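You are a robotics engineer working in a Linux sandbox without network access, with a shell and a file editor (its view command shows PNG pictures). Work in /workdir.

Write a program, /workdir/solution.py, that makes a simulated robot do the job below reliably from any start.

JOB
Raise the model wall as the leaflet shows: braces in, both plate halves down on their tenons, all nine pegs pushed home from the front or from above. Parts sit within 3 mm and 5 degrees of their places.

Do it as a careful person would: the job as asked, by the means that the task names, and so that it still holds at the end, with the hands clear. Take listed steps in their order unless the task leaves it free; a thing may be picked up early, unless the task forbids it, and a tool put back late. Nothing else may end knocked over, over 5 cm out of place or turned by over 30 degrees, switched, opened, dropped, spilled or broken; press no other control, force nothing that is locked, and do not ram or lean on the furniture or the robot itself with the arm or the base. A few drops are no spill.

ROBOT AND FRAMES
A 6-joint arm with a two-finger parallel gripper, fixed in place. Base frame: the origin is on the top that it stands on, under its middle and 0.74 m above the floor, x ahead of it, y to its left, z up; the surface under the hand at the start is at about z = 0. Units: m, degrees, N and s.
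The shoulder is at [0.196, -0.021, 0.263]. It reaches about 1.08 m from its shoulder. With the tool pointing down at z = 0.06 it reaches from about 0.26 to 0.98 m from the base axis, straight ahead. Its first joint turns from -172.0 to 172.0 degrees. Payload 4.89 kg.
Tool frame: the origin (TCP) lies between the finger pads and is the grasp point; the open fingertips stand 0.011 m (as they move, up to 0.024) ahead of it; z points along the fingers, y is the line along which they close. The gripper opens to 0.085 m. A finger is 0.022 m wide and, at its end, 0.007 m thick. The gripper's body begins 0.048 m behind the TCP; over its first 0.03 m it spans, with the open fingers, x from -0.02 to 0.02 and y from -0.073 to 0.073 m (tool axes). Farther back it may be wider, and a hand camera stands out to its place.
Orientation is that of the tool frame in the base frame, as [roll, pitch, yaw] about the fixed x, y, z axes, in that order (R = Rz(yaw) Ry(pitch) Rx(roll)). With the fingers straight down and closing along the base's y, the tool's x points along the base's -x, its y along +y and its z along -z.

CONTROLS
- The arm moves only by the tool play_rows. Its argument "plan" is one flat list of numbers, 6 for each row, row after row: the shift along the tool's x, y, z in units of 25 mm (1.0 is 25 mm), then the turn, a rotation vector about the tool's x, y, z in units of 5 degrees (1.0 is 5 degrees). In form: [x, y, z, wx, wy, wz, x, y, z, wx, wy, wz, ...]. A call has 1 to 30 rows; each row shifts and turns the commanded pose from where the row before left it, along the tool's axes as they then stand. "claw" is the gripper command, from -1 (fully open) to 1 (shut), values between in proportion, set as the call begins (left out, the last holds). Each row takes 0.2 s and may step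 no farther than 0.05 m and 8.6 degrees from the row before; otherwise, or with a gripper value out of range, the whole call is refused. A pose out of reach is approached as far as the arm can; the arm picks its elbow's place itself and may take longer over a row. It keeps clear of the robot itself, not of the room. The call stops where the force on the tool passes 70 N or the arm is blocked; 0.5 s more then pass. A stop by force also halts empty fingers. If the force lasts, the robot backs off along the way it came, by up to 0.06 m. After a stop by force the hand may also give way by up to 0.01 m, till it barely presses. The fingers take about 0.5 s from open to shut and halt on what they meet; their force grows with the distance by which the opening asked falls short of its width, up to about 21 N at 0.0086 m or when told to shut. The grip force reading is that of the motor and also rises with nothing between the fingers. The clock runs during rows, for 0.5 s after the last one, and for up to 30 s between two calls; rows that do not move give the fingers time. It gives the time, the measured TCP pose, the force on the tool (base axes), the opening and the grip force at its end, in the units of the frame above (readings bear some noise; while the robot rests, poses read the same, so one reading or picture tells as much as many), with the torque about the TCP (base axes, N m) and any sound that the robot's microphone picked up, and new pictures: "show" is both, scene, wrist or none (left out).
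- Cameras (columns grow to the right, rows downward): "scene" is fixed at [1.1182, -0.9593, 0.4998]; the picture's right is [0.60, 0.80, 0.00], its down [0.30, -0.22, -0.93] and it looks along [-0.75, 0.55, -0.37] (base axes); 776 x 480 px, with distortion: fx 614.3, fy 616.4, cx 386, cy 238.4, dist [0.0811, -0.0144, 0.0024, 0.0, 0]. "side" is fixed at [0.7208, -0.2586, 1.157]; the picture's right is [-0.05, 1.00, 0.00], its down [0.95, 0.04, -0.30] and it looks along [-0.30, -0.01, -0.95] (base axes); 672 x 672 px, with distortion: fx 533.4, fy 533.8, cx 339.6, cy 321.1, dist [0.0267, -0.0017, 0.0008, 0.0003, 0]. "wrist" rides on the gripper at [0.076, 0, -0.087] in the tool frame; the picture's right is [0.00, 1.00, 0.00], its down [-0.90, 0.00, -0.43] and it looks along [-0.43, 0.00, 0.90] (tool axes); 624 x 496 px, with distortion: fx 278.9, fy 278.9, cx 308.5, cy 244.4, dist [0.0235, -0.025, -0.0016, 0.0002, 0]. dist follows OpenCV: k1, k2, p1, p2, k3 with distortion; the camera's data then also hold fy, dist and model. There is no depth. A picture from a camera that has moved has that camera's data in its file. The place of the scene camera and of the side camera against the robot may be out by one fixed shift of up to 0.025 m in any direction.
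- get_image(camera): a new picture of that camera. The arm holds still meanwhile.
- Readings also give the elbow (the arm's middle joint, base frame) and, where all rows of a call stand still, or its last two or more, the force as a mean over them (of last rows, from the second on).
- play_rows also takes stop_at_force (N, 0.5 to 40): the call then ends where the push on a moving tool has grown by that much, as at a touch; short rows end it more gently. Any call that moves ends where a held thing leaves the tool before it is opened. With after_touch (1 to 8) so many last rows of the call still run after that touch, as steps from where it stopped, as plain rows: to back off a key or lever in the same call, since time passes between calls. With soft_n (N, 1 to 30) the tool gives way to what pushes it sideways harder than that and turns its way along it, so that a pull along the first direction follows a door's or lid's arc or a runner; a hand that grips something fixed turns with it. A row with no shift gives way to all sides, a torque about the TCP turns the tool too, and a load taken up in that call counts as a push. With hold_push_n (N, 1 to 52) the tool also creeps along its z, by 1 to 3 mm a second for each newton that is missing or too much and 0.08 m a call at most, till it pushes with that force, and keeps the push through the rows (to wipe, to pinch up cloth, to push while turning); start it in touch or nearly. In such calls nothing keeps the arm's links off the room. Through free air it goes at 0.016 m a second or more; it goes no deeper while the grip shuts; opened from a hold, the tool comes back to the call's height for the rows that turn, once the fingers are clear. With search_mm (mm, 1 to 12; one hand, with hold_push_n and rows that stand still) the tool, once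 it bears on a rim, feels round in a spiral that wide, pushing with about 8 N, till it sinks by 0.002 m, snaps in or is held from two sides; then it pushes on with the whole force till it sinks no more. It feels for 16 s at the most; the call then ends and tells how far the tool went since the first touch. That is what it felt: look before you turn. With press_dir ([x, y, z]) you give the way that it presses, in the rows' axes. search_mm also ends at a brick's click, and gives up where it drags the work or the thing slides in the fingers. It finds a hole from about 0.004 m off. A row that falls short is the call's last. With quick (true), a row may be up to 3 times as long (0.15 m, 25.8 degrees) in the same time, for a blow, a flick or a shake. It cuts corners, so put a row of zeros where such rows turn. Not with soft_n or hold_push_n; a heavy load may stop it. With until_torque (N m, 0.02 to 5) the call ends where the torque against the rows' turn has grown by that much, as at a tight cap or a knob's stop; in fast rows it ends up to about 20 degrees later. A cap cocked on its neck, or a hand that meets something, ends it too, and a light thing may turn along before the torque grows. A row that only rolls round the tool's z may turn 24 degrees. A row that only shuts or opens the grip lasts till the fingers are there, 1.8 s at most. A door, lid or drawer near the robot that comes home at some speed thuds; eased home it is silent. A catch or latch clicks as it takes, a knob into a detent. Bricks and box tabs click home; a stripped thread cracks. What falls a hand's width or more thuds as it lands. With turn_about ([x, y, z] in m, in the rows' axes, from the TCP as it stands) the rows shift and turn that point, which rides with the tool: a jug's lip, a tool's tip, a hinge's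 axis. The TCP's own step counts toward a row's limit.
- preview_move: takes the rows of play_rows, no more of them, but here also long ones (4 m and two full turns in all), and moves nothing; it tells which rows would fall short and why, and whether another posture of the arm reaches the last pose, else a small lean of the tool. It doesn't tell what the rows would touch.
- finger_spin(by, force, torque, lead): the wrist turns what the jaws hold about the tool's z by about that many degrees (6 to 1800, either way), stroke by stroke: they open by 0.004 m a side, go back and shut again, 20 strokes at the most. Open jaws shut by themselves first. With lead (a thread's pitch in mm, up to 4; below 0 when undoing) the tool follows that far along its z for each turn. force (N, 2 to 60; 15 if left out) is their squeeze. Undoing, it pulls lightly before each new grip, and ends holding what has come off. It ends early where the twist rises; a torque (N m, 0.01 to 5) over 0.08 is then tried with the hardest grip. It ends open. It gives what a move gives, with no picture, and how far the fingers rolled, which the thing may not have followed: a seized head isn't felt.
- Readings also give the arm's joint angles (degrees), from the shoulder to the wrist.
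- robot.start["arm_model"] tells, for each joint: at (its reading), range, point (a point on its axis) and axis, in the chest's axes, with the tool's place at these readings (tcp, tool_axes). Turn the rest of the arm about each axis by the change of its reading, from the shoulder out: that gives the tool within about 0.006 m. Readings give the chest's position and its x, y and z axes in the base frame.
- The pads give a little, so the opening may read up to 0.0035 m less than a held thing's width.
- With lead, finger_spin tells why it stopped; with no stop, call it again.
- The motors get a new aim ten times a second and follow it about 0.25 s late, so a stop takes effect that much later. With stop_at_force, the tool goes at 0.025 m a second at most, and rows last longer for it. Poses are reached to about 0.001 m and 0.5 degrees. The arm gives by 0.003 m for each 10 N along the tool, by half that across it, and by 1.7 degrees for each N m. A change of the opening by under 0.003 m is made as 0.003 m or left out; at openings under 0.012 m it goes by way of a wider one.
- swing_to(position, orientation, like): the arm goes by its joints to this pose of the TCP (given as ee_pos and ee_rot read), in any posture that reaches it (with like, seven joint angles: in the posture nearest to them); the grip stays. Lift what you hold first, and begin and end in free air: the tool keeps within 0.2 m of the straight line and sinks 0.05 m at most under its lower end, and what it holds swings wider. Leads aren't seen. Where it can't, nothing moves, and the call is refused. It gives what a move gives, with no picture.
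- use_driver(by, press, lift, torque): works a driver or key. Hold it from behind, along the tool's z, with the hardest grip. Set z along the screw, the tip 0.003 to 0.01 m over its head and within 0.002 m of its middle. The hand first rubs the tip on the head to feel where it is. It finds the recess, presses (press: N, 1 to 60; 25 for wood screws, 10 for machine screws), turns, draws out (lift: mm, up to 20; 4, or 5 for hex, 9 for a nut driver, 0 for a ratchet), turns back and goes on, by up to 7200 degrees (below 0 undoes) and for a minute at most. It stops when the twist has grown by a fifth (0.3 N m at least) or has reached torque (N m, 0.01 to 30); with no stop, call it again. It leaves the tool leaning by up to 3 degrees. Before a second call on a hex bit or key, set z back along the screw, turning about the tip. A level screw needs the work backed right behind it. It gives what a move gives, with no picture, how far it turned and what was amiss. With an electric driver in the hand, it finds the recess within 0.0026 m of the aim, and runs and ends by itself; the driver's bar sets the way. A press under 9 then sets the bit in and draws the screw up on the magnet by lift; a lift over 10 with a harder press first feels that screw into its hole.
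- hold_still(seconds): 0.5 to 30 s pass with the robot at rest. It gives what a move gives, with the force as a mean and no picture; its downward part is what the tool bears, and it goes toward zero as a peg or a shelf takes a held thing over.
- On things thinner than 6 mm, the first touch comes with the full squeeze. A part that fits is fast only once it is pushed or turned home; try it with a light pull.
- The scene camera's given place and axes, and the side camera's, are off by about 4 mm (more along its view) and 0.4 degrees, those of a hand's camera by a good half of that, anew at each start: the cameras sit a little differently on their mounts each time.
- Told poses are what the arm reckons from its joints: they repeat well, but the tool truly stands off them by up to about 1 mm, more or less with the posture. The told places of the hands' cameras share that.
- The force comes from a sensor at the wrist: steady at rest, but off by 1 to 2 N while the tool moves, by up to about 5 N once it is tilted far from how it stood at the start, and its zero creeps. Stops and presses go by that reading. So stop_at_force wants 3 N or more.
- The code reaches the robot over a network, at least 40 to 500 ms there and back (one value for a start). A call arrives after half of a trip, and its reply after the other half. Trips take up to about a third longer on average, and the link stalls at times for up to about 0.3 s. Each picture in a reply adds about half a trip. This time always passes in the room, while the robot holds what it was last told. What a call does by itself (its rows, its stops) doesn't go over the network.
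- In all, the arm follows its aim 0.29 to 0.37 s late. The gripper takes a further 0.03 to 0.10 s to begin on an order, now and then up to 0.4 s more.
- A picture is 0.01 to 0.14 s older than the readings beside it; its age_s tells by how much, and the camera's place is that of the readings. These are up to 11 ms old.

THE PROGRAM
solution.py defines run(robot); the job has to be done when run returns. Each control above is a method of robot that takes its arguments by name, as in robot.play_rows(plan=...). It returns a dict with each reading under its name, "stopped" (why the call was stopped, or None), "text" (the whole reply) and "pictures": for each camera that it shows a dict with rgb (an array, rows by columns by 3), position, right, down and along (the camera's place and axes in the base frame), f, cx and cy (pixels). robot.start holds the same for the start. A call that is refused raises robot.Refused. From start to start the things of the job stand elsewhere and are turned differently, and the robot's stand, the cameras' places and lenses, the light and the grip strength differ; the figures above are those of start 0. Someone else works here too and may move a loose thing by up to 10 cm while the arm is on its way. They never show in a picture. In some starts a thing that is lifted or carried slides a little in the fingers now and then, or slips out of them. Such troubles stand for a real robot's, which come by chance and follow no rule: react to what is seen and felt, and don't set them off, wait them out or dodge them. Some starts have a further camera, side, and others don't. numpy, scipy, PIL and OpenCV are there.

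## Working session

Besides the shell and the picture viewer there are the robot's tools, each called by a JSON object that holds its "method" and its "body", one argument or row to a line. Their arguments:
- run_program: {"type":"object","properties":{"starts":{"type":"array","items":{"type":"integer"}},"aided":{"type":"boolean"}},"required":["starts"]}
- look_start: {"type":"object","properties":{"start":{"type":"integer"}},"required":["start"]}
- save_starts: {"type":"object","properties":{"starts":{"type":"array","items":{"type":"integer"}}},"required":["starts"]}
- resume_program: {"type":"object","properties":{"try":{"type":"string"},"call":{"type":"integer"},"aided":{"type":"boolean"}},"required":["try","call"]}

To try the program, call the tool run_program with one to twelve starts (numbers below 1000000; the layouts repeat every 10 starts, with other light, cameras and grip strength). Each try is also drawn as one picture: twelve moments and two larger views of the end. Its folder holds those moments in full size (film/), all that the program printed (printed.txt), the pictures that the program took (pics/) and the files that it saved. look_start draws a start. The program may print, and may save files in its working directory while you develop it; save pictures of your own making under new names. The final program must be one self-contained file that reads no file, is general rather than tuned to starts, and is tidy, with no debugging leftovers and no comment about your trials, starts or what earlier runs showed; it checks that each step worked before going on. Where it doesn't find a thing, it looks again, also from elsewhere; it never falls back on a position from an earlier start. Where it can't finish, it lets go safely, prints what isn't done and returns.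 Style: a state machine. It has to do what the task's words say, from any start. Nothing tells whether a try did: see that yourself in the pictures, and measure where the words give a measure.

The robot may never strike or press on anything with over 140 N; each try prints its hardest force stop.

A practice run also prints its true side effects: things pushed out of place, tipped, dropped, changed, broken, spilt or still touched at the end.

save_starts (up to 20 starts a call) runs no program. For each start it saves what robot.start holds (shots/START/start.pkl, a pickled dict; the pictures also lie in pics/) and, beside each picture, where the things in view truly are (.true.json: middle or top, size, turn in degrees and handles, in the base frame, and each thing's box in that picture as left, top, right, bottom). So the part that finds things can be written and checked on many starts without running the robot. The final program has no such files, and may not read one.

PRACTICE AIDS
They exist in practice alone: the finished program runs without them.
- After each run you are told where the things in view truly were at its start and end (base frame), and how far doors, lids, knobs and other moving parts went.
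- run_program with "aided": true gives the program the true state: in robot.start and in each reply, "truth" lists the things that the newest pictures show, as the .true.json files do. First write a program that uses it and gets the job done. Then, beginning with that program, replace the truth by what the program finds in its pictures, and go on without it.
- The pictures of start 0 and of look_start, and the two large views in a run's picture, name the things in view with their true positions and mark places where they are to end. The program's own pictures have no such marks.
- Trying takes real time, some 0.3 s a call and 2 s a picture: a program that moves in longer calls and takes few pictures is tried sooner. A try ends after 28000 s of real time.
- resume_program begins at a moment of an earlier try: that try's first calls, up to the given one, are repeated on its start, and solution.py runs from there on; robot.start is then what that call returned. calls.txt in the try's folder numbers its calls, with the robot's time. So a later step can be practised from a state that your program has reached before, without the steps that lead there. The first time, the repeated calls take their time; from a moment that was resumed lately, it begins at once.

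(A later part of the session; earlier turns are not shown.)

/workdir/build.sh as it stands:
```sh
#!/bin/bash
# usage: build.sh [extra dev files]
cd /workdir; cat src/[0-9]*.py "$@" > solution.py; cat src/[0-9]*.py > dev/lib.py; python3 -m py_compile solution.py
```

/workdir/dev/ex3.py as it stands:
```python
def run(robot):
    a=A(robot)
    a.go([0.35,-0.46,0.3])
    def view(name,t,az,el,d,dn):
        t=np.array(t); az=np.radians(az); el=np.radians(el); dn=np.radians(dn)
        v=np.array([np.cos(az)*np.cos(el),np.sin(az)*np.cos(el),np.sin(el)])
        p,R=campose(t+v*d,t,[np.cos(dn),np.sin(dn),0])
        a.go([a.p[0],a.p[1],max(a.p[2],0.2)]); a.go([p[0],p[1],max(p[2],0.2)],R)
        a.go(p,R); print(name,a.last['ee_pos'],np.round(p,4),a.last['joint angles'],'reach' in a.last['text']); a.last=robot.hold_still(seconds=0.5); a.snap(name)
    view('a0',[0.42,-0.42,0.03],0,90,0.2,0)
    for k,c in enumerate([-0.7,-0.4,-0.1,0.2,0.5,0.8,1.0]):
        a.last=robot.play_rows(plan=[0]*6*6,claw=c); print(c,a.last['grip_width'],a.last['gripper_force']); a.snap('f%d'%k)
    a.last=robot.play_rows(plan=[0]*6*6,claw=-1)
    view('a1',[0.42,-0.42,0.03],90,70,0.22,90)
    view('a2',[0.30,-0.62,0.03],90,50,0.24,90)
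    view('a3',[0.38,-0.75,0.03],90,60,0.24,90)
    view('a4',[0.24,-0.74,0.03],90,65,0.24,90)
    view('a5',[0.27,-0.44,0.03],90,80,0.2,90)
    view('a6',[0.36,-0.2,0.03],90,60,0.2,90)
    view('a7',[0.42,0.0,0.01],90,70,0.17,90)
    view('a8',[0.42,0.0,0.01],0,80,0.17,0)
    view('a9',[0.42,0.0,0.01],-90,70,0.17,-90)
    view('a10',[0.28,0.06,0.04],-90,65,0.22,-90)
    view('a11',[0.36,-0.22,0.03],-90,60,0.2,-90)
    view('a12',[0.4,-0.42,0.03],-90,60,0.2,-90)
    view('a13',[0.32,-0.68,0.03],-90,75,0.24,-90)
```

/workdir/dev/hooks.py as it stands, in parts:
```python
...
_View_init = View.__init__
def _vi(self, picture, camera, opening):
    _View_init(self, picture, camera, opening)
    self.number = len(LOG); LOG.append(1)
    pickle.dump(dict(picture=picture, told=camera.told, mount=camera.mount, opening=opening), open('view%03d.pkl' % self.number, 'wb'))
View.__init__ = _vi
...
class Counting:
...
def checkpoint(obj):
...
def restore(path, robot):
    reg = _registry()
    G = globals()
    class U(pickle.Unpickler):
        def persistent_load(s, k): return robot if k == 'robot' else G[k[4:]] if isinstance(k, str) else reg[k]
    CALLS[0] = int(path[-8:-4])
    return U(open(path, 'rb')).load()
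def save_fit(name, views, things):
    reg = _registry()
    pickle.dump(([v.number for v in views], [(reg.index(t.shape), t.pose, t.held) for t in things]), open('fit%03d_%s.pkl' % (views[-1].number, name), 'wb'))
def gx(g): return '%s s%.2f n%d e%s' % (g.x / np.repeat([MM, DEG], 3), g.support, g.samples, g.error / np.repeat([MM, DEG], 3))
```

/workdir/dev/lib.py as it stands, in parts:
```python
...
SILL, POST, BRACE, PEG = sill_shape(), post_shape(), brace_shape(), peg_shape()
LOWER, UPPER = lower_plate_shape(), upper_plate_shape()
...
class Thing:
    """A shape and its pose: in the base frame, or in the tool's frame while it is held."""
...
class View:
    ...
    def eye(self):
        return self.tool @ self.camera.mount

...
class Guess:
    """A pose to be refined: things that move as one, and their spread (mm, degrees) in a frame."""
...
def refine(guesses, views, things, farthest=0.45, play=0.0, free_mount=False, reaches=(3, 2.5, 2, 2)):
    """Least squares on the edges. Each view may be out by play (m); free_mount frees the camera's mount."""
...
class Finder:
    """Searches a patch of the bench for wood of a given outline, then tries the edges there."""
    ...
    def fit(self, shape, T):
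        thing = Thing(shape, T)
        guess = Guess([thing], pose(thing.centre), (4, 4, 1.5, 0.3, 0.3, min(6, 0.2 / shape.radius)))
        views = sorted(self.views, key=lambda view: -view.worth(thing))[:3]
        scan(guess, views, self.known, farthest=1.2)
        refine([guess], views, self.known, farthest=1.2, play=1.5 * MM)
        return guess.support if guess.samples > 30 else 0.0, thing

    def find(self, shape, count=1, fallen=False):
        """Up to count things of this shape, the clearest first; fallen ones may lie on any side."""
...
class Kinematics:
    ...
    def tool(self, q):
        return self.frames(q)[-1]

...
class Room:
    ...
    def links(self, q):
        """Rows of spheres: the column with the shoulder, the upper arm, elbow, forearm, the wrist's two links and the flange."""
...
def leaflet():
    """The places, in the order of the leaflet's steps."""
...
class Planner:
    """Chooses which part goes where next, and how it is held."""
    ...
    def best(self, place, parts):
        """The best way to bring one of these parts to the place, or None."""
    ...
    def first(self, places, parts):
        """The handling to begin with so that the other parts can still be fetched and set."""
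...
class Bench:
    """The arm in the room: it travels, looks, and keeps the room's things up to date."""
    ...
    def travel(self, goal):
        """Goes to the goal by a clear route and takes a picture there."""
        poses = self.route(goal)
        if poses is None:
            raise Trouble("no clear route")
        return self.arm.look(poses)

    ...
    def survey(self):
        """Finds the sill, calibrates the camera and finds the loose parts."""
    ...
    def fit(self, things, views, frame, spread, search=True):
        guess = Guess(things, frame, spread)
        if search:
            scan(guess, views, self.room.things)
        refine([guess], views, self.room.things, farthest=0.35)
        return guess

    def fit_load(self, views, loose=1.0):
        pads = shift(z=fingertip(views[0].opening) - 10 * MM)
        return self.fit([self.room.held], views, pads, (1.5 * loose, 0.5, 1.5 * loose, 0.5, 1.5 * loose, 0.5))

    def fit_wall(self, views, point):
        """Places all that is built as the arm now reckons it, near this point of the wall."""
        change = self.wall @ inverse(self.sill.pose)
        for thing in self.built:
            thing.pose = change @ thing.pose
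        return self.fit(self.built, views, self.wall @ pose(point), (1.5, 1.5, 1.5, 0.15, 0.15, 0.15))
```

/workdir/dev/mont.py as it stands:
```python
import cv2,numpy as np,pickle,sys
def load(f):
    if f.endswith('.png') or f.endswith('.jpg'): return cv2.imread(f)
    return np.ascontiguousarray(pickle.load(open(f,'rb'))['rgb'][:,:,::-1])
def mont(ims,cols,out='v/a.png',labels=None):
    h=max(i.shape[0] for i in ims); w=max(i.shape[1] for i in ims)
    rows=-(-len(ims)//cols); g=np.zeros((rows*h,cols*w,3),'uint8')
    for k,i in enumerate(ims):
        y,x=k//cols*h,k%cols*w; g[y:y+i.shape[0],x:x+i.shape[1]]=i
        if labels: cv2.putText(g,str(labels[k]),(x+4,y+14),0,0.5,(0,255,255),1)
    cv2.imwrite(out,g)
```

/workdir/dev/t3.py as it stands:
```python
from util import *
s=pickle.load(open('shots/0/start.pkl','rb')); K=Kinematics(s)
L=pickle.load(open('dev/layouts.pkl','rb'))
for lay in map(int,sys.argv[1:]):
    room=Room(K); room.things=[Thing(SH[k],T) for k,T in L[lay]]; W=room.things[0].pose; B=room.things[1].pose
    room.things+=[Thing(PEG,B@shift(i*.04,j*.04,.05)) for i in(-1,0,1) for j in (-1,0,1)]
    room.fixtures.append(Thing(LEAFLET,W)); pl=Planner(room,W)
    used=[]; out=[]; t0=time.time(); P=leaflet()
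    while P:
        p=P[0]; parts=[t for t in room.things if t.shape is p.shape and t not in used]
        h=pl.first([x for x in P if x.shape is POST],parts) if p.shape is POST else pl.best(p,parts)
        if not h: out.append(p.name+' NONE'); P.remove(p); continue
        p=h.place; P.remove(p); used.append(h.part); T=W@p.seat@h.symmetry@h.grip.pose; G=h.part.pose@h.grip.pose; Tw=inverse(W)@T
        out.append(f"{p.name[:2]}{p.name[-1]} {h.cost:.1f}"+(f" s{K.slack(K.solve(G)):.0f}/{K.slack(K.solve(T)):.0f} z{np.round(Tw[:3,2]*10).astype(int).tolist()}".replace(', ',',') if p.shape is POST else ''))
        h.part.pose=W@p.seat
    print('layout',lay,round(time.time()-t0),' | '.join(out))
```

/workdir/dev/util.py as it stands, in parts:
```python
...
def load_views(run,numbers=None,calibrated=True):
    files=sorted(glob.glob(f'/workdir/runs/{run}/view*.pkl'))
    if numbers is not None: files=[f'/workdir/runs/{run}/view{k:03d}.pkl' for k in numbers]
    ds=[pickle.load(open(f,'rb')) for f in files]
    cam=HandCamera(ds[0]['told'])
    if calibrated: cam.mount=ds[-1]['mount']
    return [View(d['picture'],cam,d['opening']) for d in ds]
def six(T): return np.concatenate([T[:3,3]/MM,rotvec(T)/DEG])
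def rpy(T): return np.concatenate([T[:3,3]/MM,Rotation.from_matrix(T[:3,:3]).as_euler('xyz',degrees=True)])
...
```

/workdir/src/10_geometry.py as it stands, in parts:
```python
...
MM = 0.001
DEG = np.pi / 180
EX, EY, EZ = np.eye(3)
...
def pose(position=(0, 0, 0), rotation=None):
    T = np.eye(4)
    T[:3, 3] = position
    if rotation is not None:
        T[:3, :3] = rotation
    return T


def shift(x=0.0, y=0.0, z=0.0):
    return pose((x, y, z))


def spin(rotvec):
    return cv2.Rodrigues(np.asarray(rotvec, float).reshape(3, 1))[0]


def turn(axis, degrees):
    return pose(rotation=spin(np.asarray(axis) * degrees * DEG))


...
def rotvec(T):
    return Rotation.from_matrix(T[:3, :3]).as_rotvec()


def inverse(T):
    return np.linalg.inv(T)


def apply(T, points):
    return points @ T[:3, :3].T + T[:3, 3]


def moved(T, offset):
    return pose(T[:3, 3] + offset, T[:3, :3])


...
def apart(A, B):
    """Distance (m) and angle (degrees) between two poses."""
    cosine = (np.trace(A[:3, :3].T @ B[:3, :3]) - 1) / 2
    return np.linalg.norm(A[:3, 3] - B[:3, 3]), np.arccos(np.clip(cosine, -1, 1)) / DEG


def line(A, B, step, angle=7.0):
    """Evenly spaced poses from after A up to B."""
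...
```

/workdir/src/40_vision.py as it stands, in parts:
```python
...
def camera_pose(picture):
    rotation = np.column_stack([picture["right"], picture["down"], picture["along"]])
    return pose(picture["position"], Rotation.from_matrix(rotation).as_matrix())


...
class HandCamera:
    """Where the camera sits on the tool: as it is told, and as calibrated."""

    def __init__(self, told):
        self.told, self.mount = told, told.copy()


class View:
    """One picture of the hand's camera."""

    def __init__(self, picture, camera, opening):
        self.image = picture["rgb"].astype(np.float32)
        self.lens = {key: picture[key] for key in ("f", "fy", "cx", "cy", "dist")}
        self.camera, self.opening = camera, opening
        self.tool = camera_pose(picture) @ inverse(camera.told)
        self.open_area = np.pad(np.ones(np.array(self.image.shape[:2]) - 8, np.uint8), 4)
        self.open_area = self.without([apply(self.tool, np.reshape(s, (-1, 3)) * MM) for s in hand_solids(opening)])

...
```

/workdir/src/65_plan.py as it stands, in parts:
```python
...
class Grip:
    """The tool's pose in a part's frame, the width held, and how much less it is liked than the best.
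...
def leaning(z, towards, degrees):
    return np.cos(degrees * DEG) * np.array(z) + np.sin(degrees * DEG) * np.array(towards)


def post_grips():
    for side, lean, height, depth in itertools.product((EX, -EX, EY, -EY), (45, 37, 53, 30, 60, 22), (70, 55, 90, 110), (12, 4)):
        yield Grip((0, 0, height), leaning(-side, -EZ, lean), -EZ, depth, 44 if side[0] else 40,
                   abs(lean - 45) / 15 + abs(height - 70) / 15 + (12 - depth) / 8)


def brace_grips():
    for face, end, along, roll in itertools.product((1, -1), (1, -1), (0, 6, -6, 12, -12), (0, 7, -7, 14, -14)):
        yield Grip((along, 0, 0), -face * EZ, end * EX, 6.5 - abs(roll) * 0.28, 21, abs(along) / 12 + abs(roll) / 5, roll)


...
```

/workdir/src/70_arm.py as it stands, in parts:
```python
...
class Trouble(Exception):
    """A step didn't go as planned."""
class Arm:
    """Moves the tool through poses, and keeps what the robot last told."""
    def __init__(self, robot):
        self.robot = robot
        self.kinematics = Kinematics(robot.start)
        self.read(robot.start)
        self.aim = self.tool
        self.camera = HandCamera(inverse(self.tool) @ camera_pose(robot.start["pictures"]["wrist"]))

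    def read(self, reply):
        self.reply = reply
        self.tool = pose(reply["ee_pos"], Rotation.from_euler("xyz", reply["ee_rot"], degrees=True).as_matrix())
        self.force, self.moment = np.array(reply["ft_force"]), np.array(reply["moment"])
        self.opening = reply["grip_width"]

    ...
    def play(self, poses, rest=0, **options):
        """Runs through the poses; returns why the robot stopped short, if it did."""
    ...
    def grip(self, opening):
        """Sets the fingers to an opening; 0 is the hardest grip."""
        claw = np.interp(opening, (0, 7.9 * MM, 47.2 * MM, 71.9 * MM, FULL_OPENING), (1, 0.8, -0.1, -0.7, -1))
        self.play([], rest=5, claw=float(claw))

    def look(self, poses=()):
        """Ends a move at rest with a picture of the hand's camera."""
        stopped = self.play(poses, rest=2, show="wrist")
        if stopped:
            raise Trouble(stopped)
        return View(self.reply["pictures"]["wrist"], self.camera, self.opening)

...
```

```bash
cd /workdir/dev && export OMP_NUM_THREADS=1 OPENBLAS_NUM_THREADS=1; cat > t18.py <<'E'
from util import *
np.set_printoptions(precision=2)
for f in sorted(glob.glob('/workdir/runs/019*/A.pkl')):
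    out,S=pickle.load(open(f,'rb')); run=f.split('/')[-2]
    D=np.array([np.concatenate([[t],(c[:3,3]-apply(e,np.array([.076,0,-.0865])))*1e3,rotvec(c@inverse(out[0][2])@out[0][1]@inverse(e))/DEG,(e[:3,3]-a[:3,3])*1e3]) for t,e,c,a in out]); print(D[::2])
    for mode in ('cam','ee'):
        vs=load_views(run)[1:]; cam=vs[0].camera
        if mode=='ee':
            for v,o in zip(vs,out[1:]): v.tool=o[1]
        sill=Thing(SILL,S)
        g=Guess([sill],pose(sill.centre),(3,3,3,.4,.4,1))
        refine([g],vs,[],play=1*MM,free_mount=True,reaches=(5,4,4,3,3,3)); refine([g],vs,[],play=.4*MM,free_mount=True)
        R=[]
        for v in vs:
            c=Thing(SILL,sill.pose); h=Guess([c],pose(v.eye[:3,3]),(1.5,1.5,1.5,.01,.01,.01)); refine([h],[v],[]); R.append(h.x[:3]*1e3)
        print(run,mode,rpy(sill.pose),rpy(cam.mount),round(g.support,2),np.std(R,0))
E
python3 t18.py
```

```text
[[  3.7    0.46  -0.66  -0.52   0.     0.     0.    -0.22   0.11  -0.08]
 [ 14.     0.87  -0.24  -0.68   0.    -0.06   0.06   0.27   0.19   0.25]
 [ 22.2    0.42  -0.29  -0.11   0.03  -0.04  -0.04  -0.16   0.01   0.22]
 [ 32.4    0.78  -0.07  -0.15  -0.    -0.12  -0.02  -0.56   0.01   0.46]
 [ 42.     0.12  -0.31   0.03   0.05  -0.09   0.    -0.18   0.52   0.75]
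 [ 49.8    0.68  -0.58  -0.16  -0.01   0.01  -0.02  -0.23   0.47   0.19]
 [ 61.4    0.21  -0.76  -0.64   0.12  -0.05   0.04  -0.36   0.2    0.56]
 [ 68.5    0.73  -0.84  -0.07   0.01   0.02  -0.05  -1.05   0.28   0.84]
 [ 77.4    0.32  -0.19  -0.09  -0.01  -0.04  -0.01  -0.93   0.47   0.32]
 [ 84.2    0.01   0.15  -0.45   0.06  -0.12   0.02  -1.05   0.16   1.12]
 [ 92.4    0.16   0.06  -0.44  -0.    -0.15   0.06  -1.29  -0.3    1.07]
 [101.     0.89  -0.28  -0.37   0.04  -0.01  -0.02  -0.92   0.51   1.11]
 [108.     0.49  -0.36  -0.21  -0.03  -0.02   0.02  -0.71   0.8    0.26]
 [114.7    0.35  -0.61  -0.68   0.04  -0.07   0.01  -1.06   0.04   1.07]]
019_start1 cam [ 320.57 -260.     -0.63    0.01   -0.08   89.98] [ 75.64  -0.09 -85.43 -25.81  -0.09  89.93] 0.95 [0.16 0.22 0.43]
019_start1 ee [ 320.11 -259.84    0.03    0.07   -0.02   89.98] [ 75.77   0.36 -86.21 -25.74  -0.12  89.98] 0.95 [0.21 0.24 0.32]
[[  5.3    0.     0.06  -0.21  -0.    -0.    -0.    -0.21  -0.06  -0.54]
 [ 14.6    0.13   0.43  -0.56   0.07   0.01  -0.05   0.29  -0.19   0.46]
 [ 22.9   -0.05   0.46   0.23   0.03   0.    -0.03   0.38   0.17   0.15]
 [ 33.3   -0.58   0.5   -0.18   0.05   0.02   0.02   0.15   0.82   0.61]
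 [ 45.2   -0.59   0.    -0.34  -0.07   0.13   0.08  -0.21   0.63   0.78]
 [ 54.3    0.     0.12  -0.39   0.04  -0.07   0.03   0.18   0.95   0.09]
 [ 66.     0.09  -0.31  -0.37  -0.12  -0.04   0.    -0.65   0.13   0.5 ]
 [ 73.3   -0.14   0.25  -0.15  -0.04  -0.01  -0.01  -0.25   0.16   0.38]
 [ 82.2   -0.22   0.56  -0.08   0.04   0.04  -0.07   0.48   0.08   0.33]
 [ 89.2   -0.48   0.27  -0.35  -0.09   0.07  -0.09   0.77   0.17   0.93]
 [ 97.6   -0.96   0.28  -0.53   0.05   0.09  -0.05   0.81  -0.16   1.  ]
 [106.4   -0.3    0.52  -0.27   0.02  -0.06   0.03   1.23  -0.19   0.98]
 [113.4   -0.22   0.6   -0.13  -0.    -0.03  -0.     0.99   0.25   0.72]
 [119.9   -0.68   0.12   0.17   0.02   0.07  -0.07   1.16  -0.26   0.9 ]]
019_start4 cam [409.66  42.66  -0.45   0.14   0.01 134.9 ] [ 79.64   0.84 -89.74 -25.7   -0.03  90.04] 0.92 [0.33 0.23 0.34]
019_start4 ee [410.19  42.62   0.02   0.1    0.03 134.91] [ 79.39   0.74 -89.79 -25.75  -0.03  90.06] 0.92 [0.27 0.22 0.36]
```

```bash
cd /workdir && python3 - <<'E'
s=open('src/40_vision.py').read()
s=s.replace('''    """Where the camera sits on the tool: as it is told, and as calibrated."""

    def __init__(self, told):
        self.told, self.mount = told, told.copy()''','''    """Where the camera sits on the tool: at first as it is told, then as calibrated."""

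    def __init__(self, mount):
        self.mount = mount''')
s=s.replace("def __init__(self, picture, camera, opening):","def __init__(self, picture, camera, tool, opening):")
s=s.replace('''        self.camera, self.opening = camera, opening
        self.tool = camera_pose(picture) @ inverse(camera.told)
''','''        self.camera, self.tool, self.opening = camera, tool, opening
''')
open('src/40_vision.py','w').write(s)
s=open('src/70_arm.py').read()
a=s.index('    def look(')
s=s[:a]+'''    def move(self, poses, **options):
        """A move through free air that ends at rest. The commanded pose drifts, so it is taken anew from the readings."""
        stopped = self.play(poses, rest=2, **options)
        if stopped:
            raise Trouble(stopped)
        self.aim = pose((self.aim[:3, 3] + self.tool[:3, 3]) / 2, self.aim[:3, :3] @ spin(0.3 * rotvec(inverse(self.aim) @ self.tool)))

    def look(self, poses=()):
        """Ends such a move with a picture of the hand's camera."""
        self.move(poses, show="wrist")
        return View(self.reply["pictures"]["wrist"], self.camera, self.tool, self.opening)

    def settle(self, goal, point, way):
        """Brings a point that rides with the tool to where the goal has it, closely in all but the given direction."""
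        for attempt in range(4):
            self.move(line(self.aim, goal, 0.012, 4))
            miss = apply(self.tool, point) - apply(goal, point)
            if np.linalg.norm(np.cross(miss, way)) < 0.5 * MM and apart(self.tool, goal)[1] < 0.5:
                break
            # The arm ignores very small steps, so it comes again from farther off.
            self.play([moved(self.aim, -2 * MM * way) @ turn(EX, 0.5)], rest=1)
'''
open('src/70_arm.py','w').write(s)
s=open('dev/hooks.py').read()
s=s.replace("def _vi(self, picture, camera, opening):","def _vi(self, picture, camera, tool, opening):").replace("_View_init(self, picture, camera, opening)","_View_init(self, picture, camera, tool, opening)").replace("told=camera.told","tool=tool")
open('dev/hooks.py','w').write(s)
s=open('dev/util.py').read()
s=s.replace('''    cam=HandCamera(ds[0]['told'])
    if calibrated: cam.mount=ds[-1]['mount']
    return [View(d['picture'],cam,d['opening']) for d in ds]''','''    cam=HandCamera(ds[-1]['mount'])
    return [View(d['picture'],cam,d['tool'] if 'tool' in d else camera_pose(d['picture'])@inverse(d['told']),d['opening']) for d in ds]''')
open('dev/util.py','w').write(s)
E
cat > dev/ex7.py <<'E'

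def r1(x): return np.round(x, 1)
def job(b, h, places):
    arm, room, part, place = b.arm, b.room, h.part, h.place
    arm.grip(h.opening)
    view = b.travel(part.pose @ h.grip.taking @ shift(z=-0.06))
    if part.shape is PEG:
        pegs = [t for t in room.things if t.shape is PEG and t not in b.built]
        g = b.fit([b.block] + pegs, [view], pose(part.centre), (2, 2, 1.5, 0.2, 0.2, 1))
    else:
        g = b.fit([part], [view], pose(part.centre), (2, 2, 1.5, 0.2, 0.2, 1))
    print(place.name, 'lying', gx(g)); save_fit('lying', [view], room.things)
    if g.support < 0.6:
        t = part
        c = t.centre; room.things.remove(t)
        views = [b.view(c, 0.4)]
        found = Finder(views, [x for x in room.things if not (x.shape is PEG and x not in b.built)], pose(c * (1, 1, 0)), (-.3, .3, -.3, .3), 3 * MM).find(t.shape, 1)
        print(' refound', found[0].centre - c); room.things += found
        return
    goal = part.pose @ h.grip.taking
    s = arm.play(line(arm.aim, goal, 0.005), stop_at_force=6)
    e = inverse(arm.tool) @ goal
    f0 = arm.force
    arm.grip(0)
    print(' approach', s, r1(six(e)), 'width', arm.opening, arm.reply['gripper_force'], arm.force - f0)
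    part.pose, part.held, room.held = shift(e[0, 3], 0, e[2, 3]) @ inverse(h.grip.pose) @ inverse(h.symmetry), True, part
    s = arm.play(line(arm.aim, moved(arm.aim, 0.06 * EZ), 0.005), stop_at_force=25)
    view = arm.look()
    print(' held', s, gx(b.fit_load([view])), arm.force - f0); save_fit('held', [view], room.things)
    R = b.wall[:3, :3]; way = R @ place.way
    seat = b.wall @ place.seat
    stand = moved(seat @ inverse(part.pose), -(place.travel + 0.012) * way)
    peeks = {BRACE: [-0.035 * place.way - 0.035 * EY], LOWER: [(0, -.055, .01)], UPPER: [(0, -.055, .01)]}.get(part.shape, [])
    views = [b.travel(moved(stand, R @ p)) for p in peeks]
    views.append(b.travel(stand))
    print(' load', gx(b.fit_load(views)))
    print(' wall', gx(b.fit_wall(views, apply(place.seat, part.shape.centre))))
    D = b.sill.pose
    for host in place.hosts:
        t = host.part
        g = b.fit([t], views, t.pose, (.4, .4, .4, .8, .8, .8) if t.shape is not BRACE else (1, 1, 1, 1.5, 1.5, 1.5), search=t.shape is BRACE)
        print('  host', gx(g), r1(six(inverse(b.sill.pose @ host.seat) @ t.pose)))
    save_fit('stand', views, room.things)
    if len(place.hosts) == 1:
        D = place.hosts[0].part.pose @ inverse(place.hosts[0].seat)
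    elif place.hosts:
        tops = [np.array([x.seat[0, 3] + (0.03 * -x.way[0] if x.shape is BRACE else 0), 0, 0.207]) for x in place.hosts if x.shape is not LOWER]
        offs = np.array([apply(inverse(D) @ x.part.pose @ inverse(x.seat), p) - p for x, p in zip(place.hosts, tops)])
        print('  tops', r1(offs.ravel() / MM))
        D = D @ pose(offs.mean(0) * (1, 1, 0) + (0.0005 * (part.shape is UPPER), 0, 0))
    seat = D @ place.seat
    goal = seat @ inverse(part.pose)
    way = D[:3, :3] @ place.way
    entry = place.travel + (0.003 if part.shape is UPPER else 0)
    tip = {POST: (0, 0, -26), BRACE: (-55, -13, 0), PEG: (0, 0, -44), LOWER: (-110, 0, 0), UPPER: (150, 0, 0)}[part.shape]
    tip = apply(part.pose, np.array(tip) * MM)
    arm.settle(moved(goal, -(entry + 0.003) * way), tip, way)
    def state():
        return np.concatenate([R.T @ (apply(arm.tool, tip) - apply(goal, tip)) / MM, R.T @ (arm.force - f0)]).round(1)
    f0 = arm.force; m0 = arm.moment; print(' at entry', state()[:3], r1(rotvec(arm.tool @ inverse(goal)) / DEG))
    limit = {POST: 10, BRACE: 10, PEG: 30}.get(part.shape, 25)
    last = 0
    for k in range(int((entry + 0.003 + (0.003 if part.shape is BRACE else 0.012)) / 0.003)):
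        s = arm.play(line(arm.aim, moved(arm.aim, 0.003 * way), 0.002))
        f = np.linalg.norm(arm.force - f0)
        if abs(f - last) > 2: print('   ', state(), R.T @ (arm.moment - m0), s or ''); last = f
        if f > limit: break
    depth = -(arm.tool[:3, 3] - goal[:3, 3]) @ way
    view = View(arm.robot.get_image(camera='wrist')['pictures']['wrist'], arm.camera, arm.tool, arm.opening)
    print(' load', gx(b.fit_load([view])), 'depth %.1f' % (depth / MM)); save_fit('in', [view], room.things)
    if depth > place.travel * 0.5: raise Trouble('stuck')
    arm.play(line(arm.aim, goal if part.shape is BRACE else arm.tool, 0.002))
    part.pose, part.held, room.held = arm.tool @ part.pose, False, None
    arm.grip(h.grip.width + 0.012)
    view = arm.look(line(arm.aim, arm.aim @ shift(z=-0.05), 0.01))
    b.built.append(part); place.part = part; place.home = True
    b.fit_wall([view], apply(place.seat, part.shape.centre))
    g = b.fit([part], [view], part.pose, (1, 1, 1, 1, 1, 1))
    print(' after', gx(g), r1(six(inverse(b.sill.pose @ place.seat) @ part.pose))); save_fit('after', [view], room.things)

def run(robot):
    robot = Counting(robot)
    if RESUME:
        b, places = restore(RESUME, robot)
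    else:
        b = Bench(robot); b.survey(); places = leaflet()
    planner = Planner(b.room, b.wall)
    for n in range(JOBS):
        checkpoint((b, places))
        todo = [p for p in places if not p.home]
        if not todo: break
        parts = [t for t in b.room.things if t.shape is todo[0].shape and t not in b.built]
        h = planner.first([p for p in todo if p.shape is POST], parts) if todo[0].shape is POST else planner.best(todo[0], parts)
        try: job(b, h, places)
        except Trouble as e: print('TROUBLE', e); return
    checkpoint((b, places))
RESUME = None
JOBS = 10
E
sed -i "s/^def gx(g).*/def gx(g): return '%s s%.2f n%d' % ((g.x \/ np.repeat([MM, DEG], 3)).round(1), g.support, g.samples)/" dev/hooks.py
./build.sh dev/hooks.py dev/ex7.py
```

```text
(no output)
```

{"method": "run_program", "body": {
  "starts": [1]
}}

```text
start 1: the program ran to its end; ended at 77 s after 30 calls; force stops 0; side effects: none; picture: runs/020_start1/film.png
truly, at the start (base frame, m): model post middle [0.527, -0.424, 0.02], turned 91.0 degrees; model post middle [0.439, -0.399, 0.02], turned 83.0 degrees; model post middle [0.544, -0.187, 0.02], turned 86.0 degrees; knee brace middle [0.422, -0.207, 0.009], turned 101.0 degrees; knee brace middle [0.433, -0.062, 0.009], turned 116.0 degrees; knee brace middle [0.539, 0.041, 0.009], turned 80.0 degrees; knee brace middle [0.428, 0.138, 0.009], turned 97.0 degrees; lower plate half middle [0.323, -0.602, 0.024], turned 171.0 degrees; upper plate half middle [0.394, -0.71, 0.024], turned 178.0 degrees; headed peg middle [0.31, 0.12, 0.037], turned 65.0 degrees; headed peg middle [0.274, 0.137, 0.037], turned 65.0 degrees; headed peg middle [0.237, 0.154, 0.037], turned 65.0 degrees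; headed peg middle [0.327, 0.156, 0.037], turned 65.0 degrees; headed peg middle [0.29, 0.173, 0.037], turned 65.0 degrees; headed peg middle [0.254, 0.19, 0.037], turned 65.0 degrees; headed peg middle [0.344, 0.192, 0.037], turned 65.0 degrees
truly, at the end (base frame, m): model post middle [0.526, -0.422, 0.02], turned 92.0 degrees; model post middle [0.439, -0.399, 0.02], turned 83.0 degrees; model post middle [0.544, -0.187, 0.02], turned 86.0 degrees; knee brace middle [0.422, -0.207, 0.009], turned 101.0 degrees; knee brace middle [0.433, -0.062, 0.009], turned 116.0 degrees; knee brace middle [0.539, 0.041, 0.009], turned 80.0 degrees; knee brace middle [0.428, 0.138, 0.009], turned 97.0 degrees; lower plate half middle [0.323, -0.602, 0.024], turned 171.0 degrees; upper plate half middle [0.394, -0.71, 0.024], turned 178.0 degrees; headed peg middle [0.31, 0.12, 0.037], turned 65.0 degrees; headed peg middle [0.274, 0.137, 0.037], turned 65.0 degrees; headed peg middle [0.237, 0.154, 0.037], turned 65.0 degrees; headed peg middle [0.327, 0.156, 0.037], turned 65.0 degrees; headed peg middle [0.29, 0.173, 0.037], turned 65.0 degrees; headed peg middle [0.254, 0.19, 0.037], turned 65.0 degrees; headed peg middle [0.344, 0.192, 0.037], turned 65.0 degrees
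right post lying [-0.1  0.5 -0.1  0.1 -0.1  0.1] s0.96 n288
 approach None [-0.2 -0.1 -0.9  0.2 -0.1 -0. ] width 0.0465 21.9 [-0.3 -0.7  4.1]
 held None [-0.9  0.1  1.2  0.3  0.2  0. ] s0.94 n150 [-0.1 -0.4 -1.6]
TROUBLE stopped in row 3: the held thing left the tool; the commanded pose is now the measured one
```

```bash
cd /workdir && cat $(ls -d runs/* | tail -1)/printed.txt | sed 's/  */ /g'
```

```text
right post lying [-0.1 0.5 -0.1 0.1 -0.1 0.1] s0.96 n288
 approach None [-0.2 -0.1 -0.9 0.2 -0.1 -0. ] width 0.0465 21.9 [-0.3 -0.7 4.1]
 held None [-0.9 0.1 1.2 0.3 0.2 0. ] s0.94 n150 [-0.1 -0.4 -1.6]
TROUBLE stopped in row 3: the held thing left the tool; the commanded pose is now the measured one
```

```bash
cd /workdir && export OMP_NUM_THREADS=1 OPENBLAS_NUM_THREADS=1; python3 - <<'E'
s=open('src/65_plan.py').read()
a=s.index('def post_grips'); b=s.index('def brace_grips')
s=s[:a]+'''def post_grips():
    for side, lean, height in itertools.product((EX, -EX, EY, -EY), (45, 37, 53, 30, 60, 22), (70, 55, 90, 110)):
        # No deeper than keeps the post's edge off the fingers' links.
        depth = min(10, 45 - (20 if side[0] else 22) / np.cos(lean * DEG) - 13 * np.tan(lean * DEG))
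        yield Grip((0, 0, height), leaning(-side, -EZ, lean), -EZ, depth, 44 if side[0] else 40,
                   abs(lean - 42) / 15 + abs(height - 70) / 15 + max(0, -depth) / 12)


'''+s[b:]
open('src/65_plan.py','w').write(s)
s=open('dev/ex7.py').read()
a=s.index("        t = part\n"); b=s.index("        return\n    goal = part.pose @ h.grip.taking")
s=s[:a]+"        refind(b, part)\n"+s[b:]
s=s.replace("def job(b","""def refind(b, t):
    room = b.room
    c = t.centre * (1, 1, 0); room.things.remove(t)
    views = [b.view(c, 0.4)]
    found = Finder(views, [x for x in room.things if not (x.shape is PEG and x not in b.built)], pose(c), (-.3, .3, -.3, .3), 3 * MM).find(t.shape, 1, True)
    print(' refound', found[0].centre - c); room.things += found
def job(b""")
s=s.replace("        except Trouble as e: print('TROUBLE', e); return","""        except Trouble as e:
            print('TROUBLE', e)
            if 'left the tool' not in str(e): return
            h.part.pose, h.part.held, b.room.held = b.arm.tool @ h.part.pose, False, None
            b.arm.aim = b.arm.tool; t = h.part; t.pose = moved(t.pose, -0.5 * EZ); refind(b, t)""")
s=s.replace("RESUME = None","RESUME = '/workdir/runs/020_start1/state%s.pkl'" % __import__('glob').glob('runs/020_start1/state*')[0][-8:-4])
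open('dev/ex7.py','w').write(s)
E
tail -2 dev/ex7.py; ./build.sh dev/hooks.py dev/ex7.py; (python3 dev/t3.py 0 1 2 3 4 > /tmp/a.txt 2>&1 &  python3 dev/t3.py 5 6 7 8 9 > /tmp/b.txt 2>&1; wait); cat /tmp/a.txt /tmp/b.txt | cut -c1-100
```

```text
RESUME = '/workdir/runs/020_start1/state0021.pkl'
JOBS = 10
layout 0 15 rit 1.7 s24/8 z[7,0,-7] | mit 4.0 s30/2 z[7,0,-7] | let 1.7 s31/23 z[-6,0,-8] | br1 0.9 
layout 1 19 rit 0.5 s32/15 z[7,0,-7] | let 1.0 s32/26 z[-7,0,-7] | mit 2.6 s35/8 z[6,0,-8] | br1 0.8
layout 2 18 rit 0.5 s31/15 z[7,0,-7] | let 0.6 s22/26 z[-7,0,-7] | mit 2.6 s31/8 z[6,0,-8] | br1 0.7
layout 3 14 rit 0.7 s24/15 z[7,0,-7] | mit 2.0 s35/6 z[7,0,-7] | let 1.7 s27/27 z[-6,0,-8] | br1 0.6
layout 4 18 let 0.7 s27/23 z[-7,0,-7] | mit 1.9 s32/10 z[-9,0,-5] | rit 0.5 s32/18 z[7,0,-7] | br1 0
layout 5 17 rit 0.2 s36/28 z[-7,0,-7] | let 0.7 s31/13 z[-7,0,-7] | mit 1.7 s33/6 z[-8,0,-6] | br1 0
layout 6 16 rit 0.5 s32/15 z[7,0,-7] | let 2.9 s39/26 z[-7,0,-7] | mit 2.7 s27/8 z[6,0,-8] | br1 0.9
layout 7 15 rit 0.5 s33/15 z[7,0,-7] | let 1.2 s20/26 z[-7,0,-7] | mit 2.6 s32/8 z[6,0,-8] | br1 0.8
layout 8 19 let 0.4 s33/23 z[-7,0,-7] | mit 1.9 s36/10 z[-9,0,-5] | rit 0.4 s35/18 z[7,0,-7] | br1 0
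layout 9 15 rit 0.5 s37/15 z[7,0,-7] | mit 2.1 s23/6 z[7,0,-7] | let 1.7 s25/27 z[-6,0,-8] | br1 0.8
```

```bash
cd /workdir && ls && wc -l src/*.py dev/*.py
```

```text
__pycache__
build.sh
dev
pics
runs
shots
solution.py
src
start0
v
    80 src/10_geometry.py
   174 src/20_shapes.py
    43 src/30_hand.py
   277 src/40_vision.py
    99 src/45_finder.py
    74 src/50_kinematics.py
   147 src/60_room.py
   157 src/65_plan.py
    80 src/70_arm.py
   116 src/80_bench.py
    37 dev/base.py
    15 dev/ex1.py
    31 dev/ex2.py
    26 dev/ex3.py
    24 dev/ex4.py
     9 dev/ex5.py
    14 dev/ex6.py
   104 dev/ex7.py
    14 dev/ex8.py
    19 dev/geo.py
    48 dev/hooks.py
  1247 dev/lib.py
    19 dev/m1.py
    15 dev/m2.py
    17 dev/m3.py
    27 dev/m4.py
    15 dev/m5.py
   183 dev/meas.py
    11 dev/mont.py
    13 dev/showfit.py
    13 dev/t1.py
    20 dev/t10.py
    20 dev/t11.py
    19 dev/t12.py
    22 dev/t13.py
    13 dev/t14.py
    27 dev/t15.py
    14 dev/t16.py
    10 dev/t17.py
    16 dev/t18.py
    19 dev/t2.py
    16 dev/t3.py
     9 dev/t4.py
    16 dev/t5.py
    13 dev/t6.py
    12 dev/t7.py
    14 dev/t8.py
    11 dev/t9.py
    57 dev/util.py
  3476 total
```

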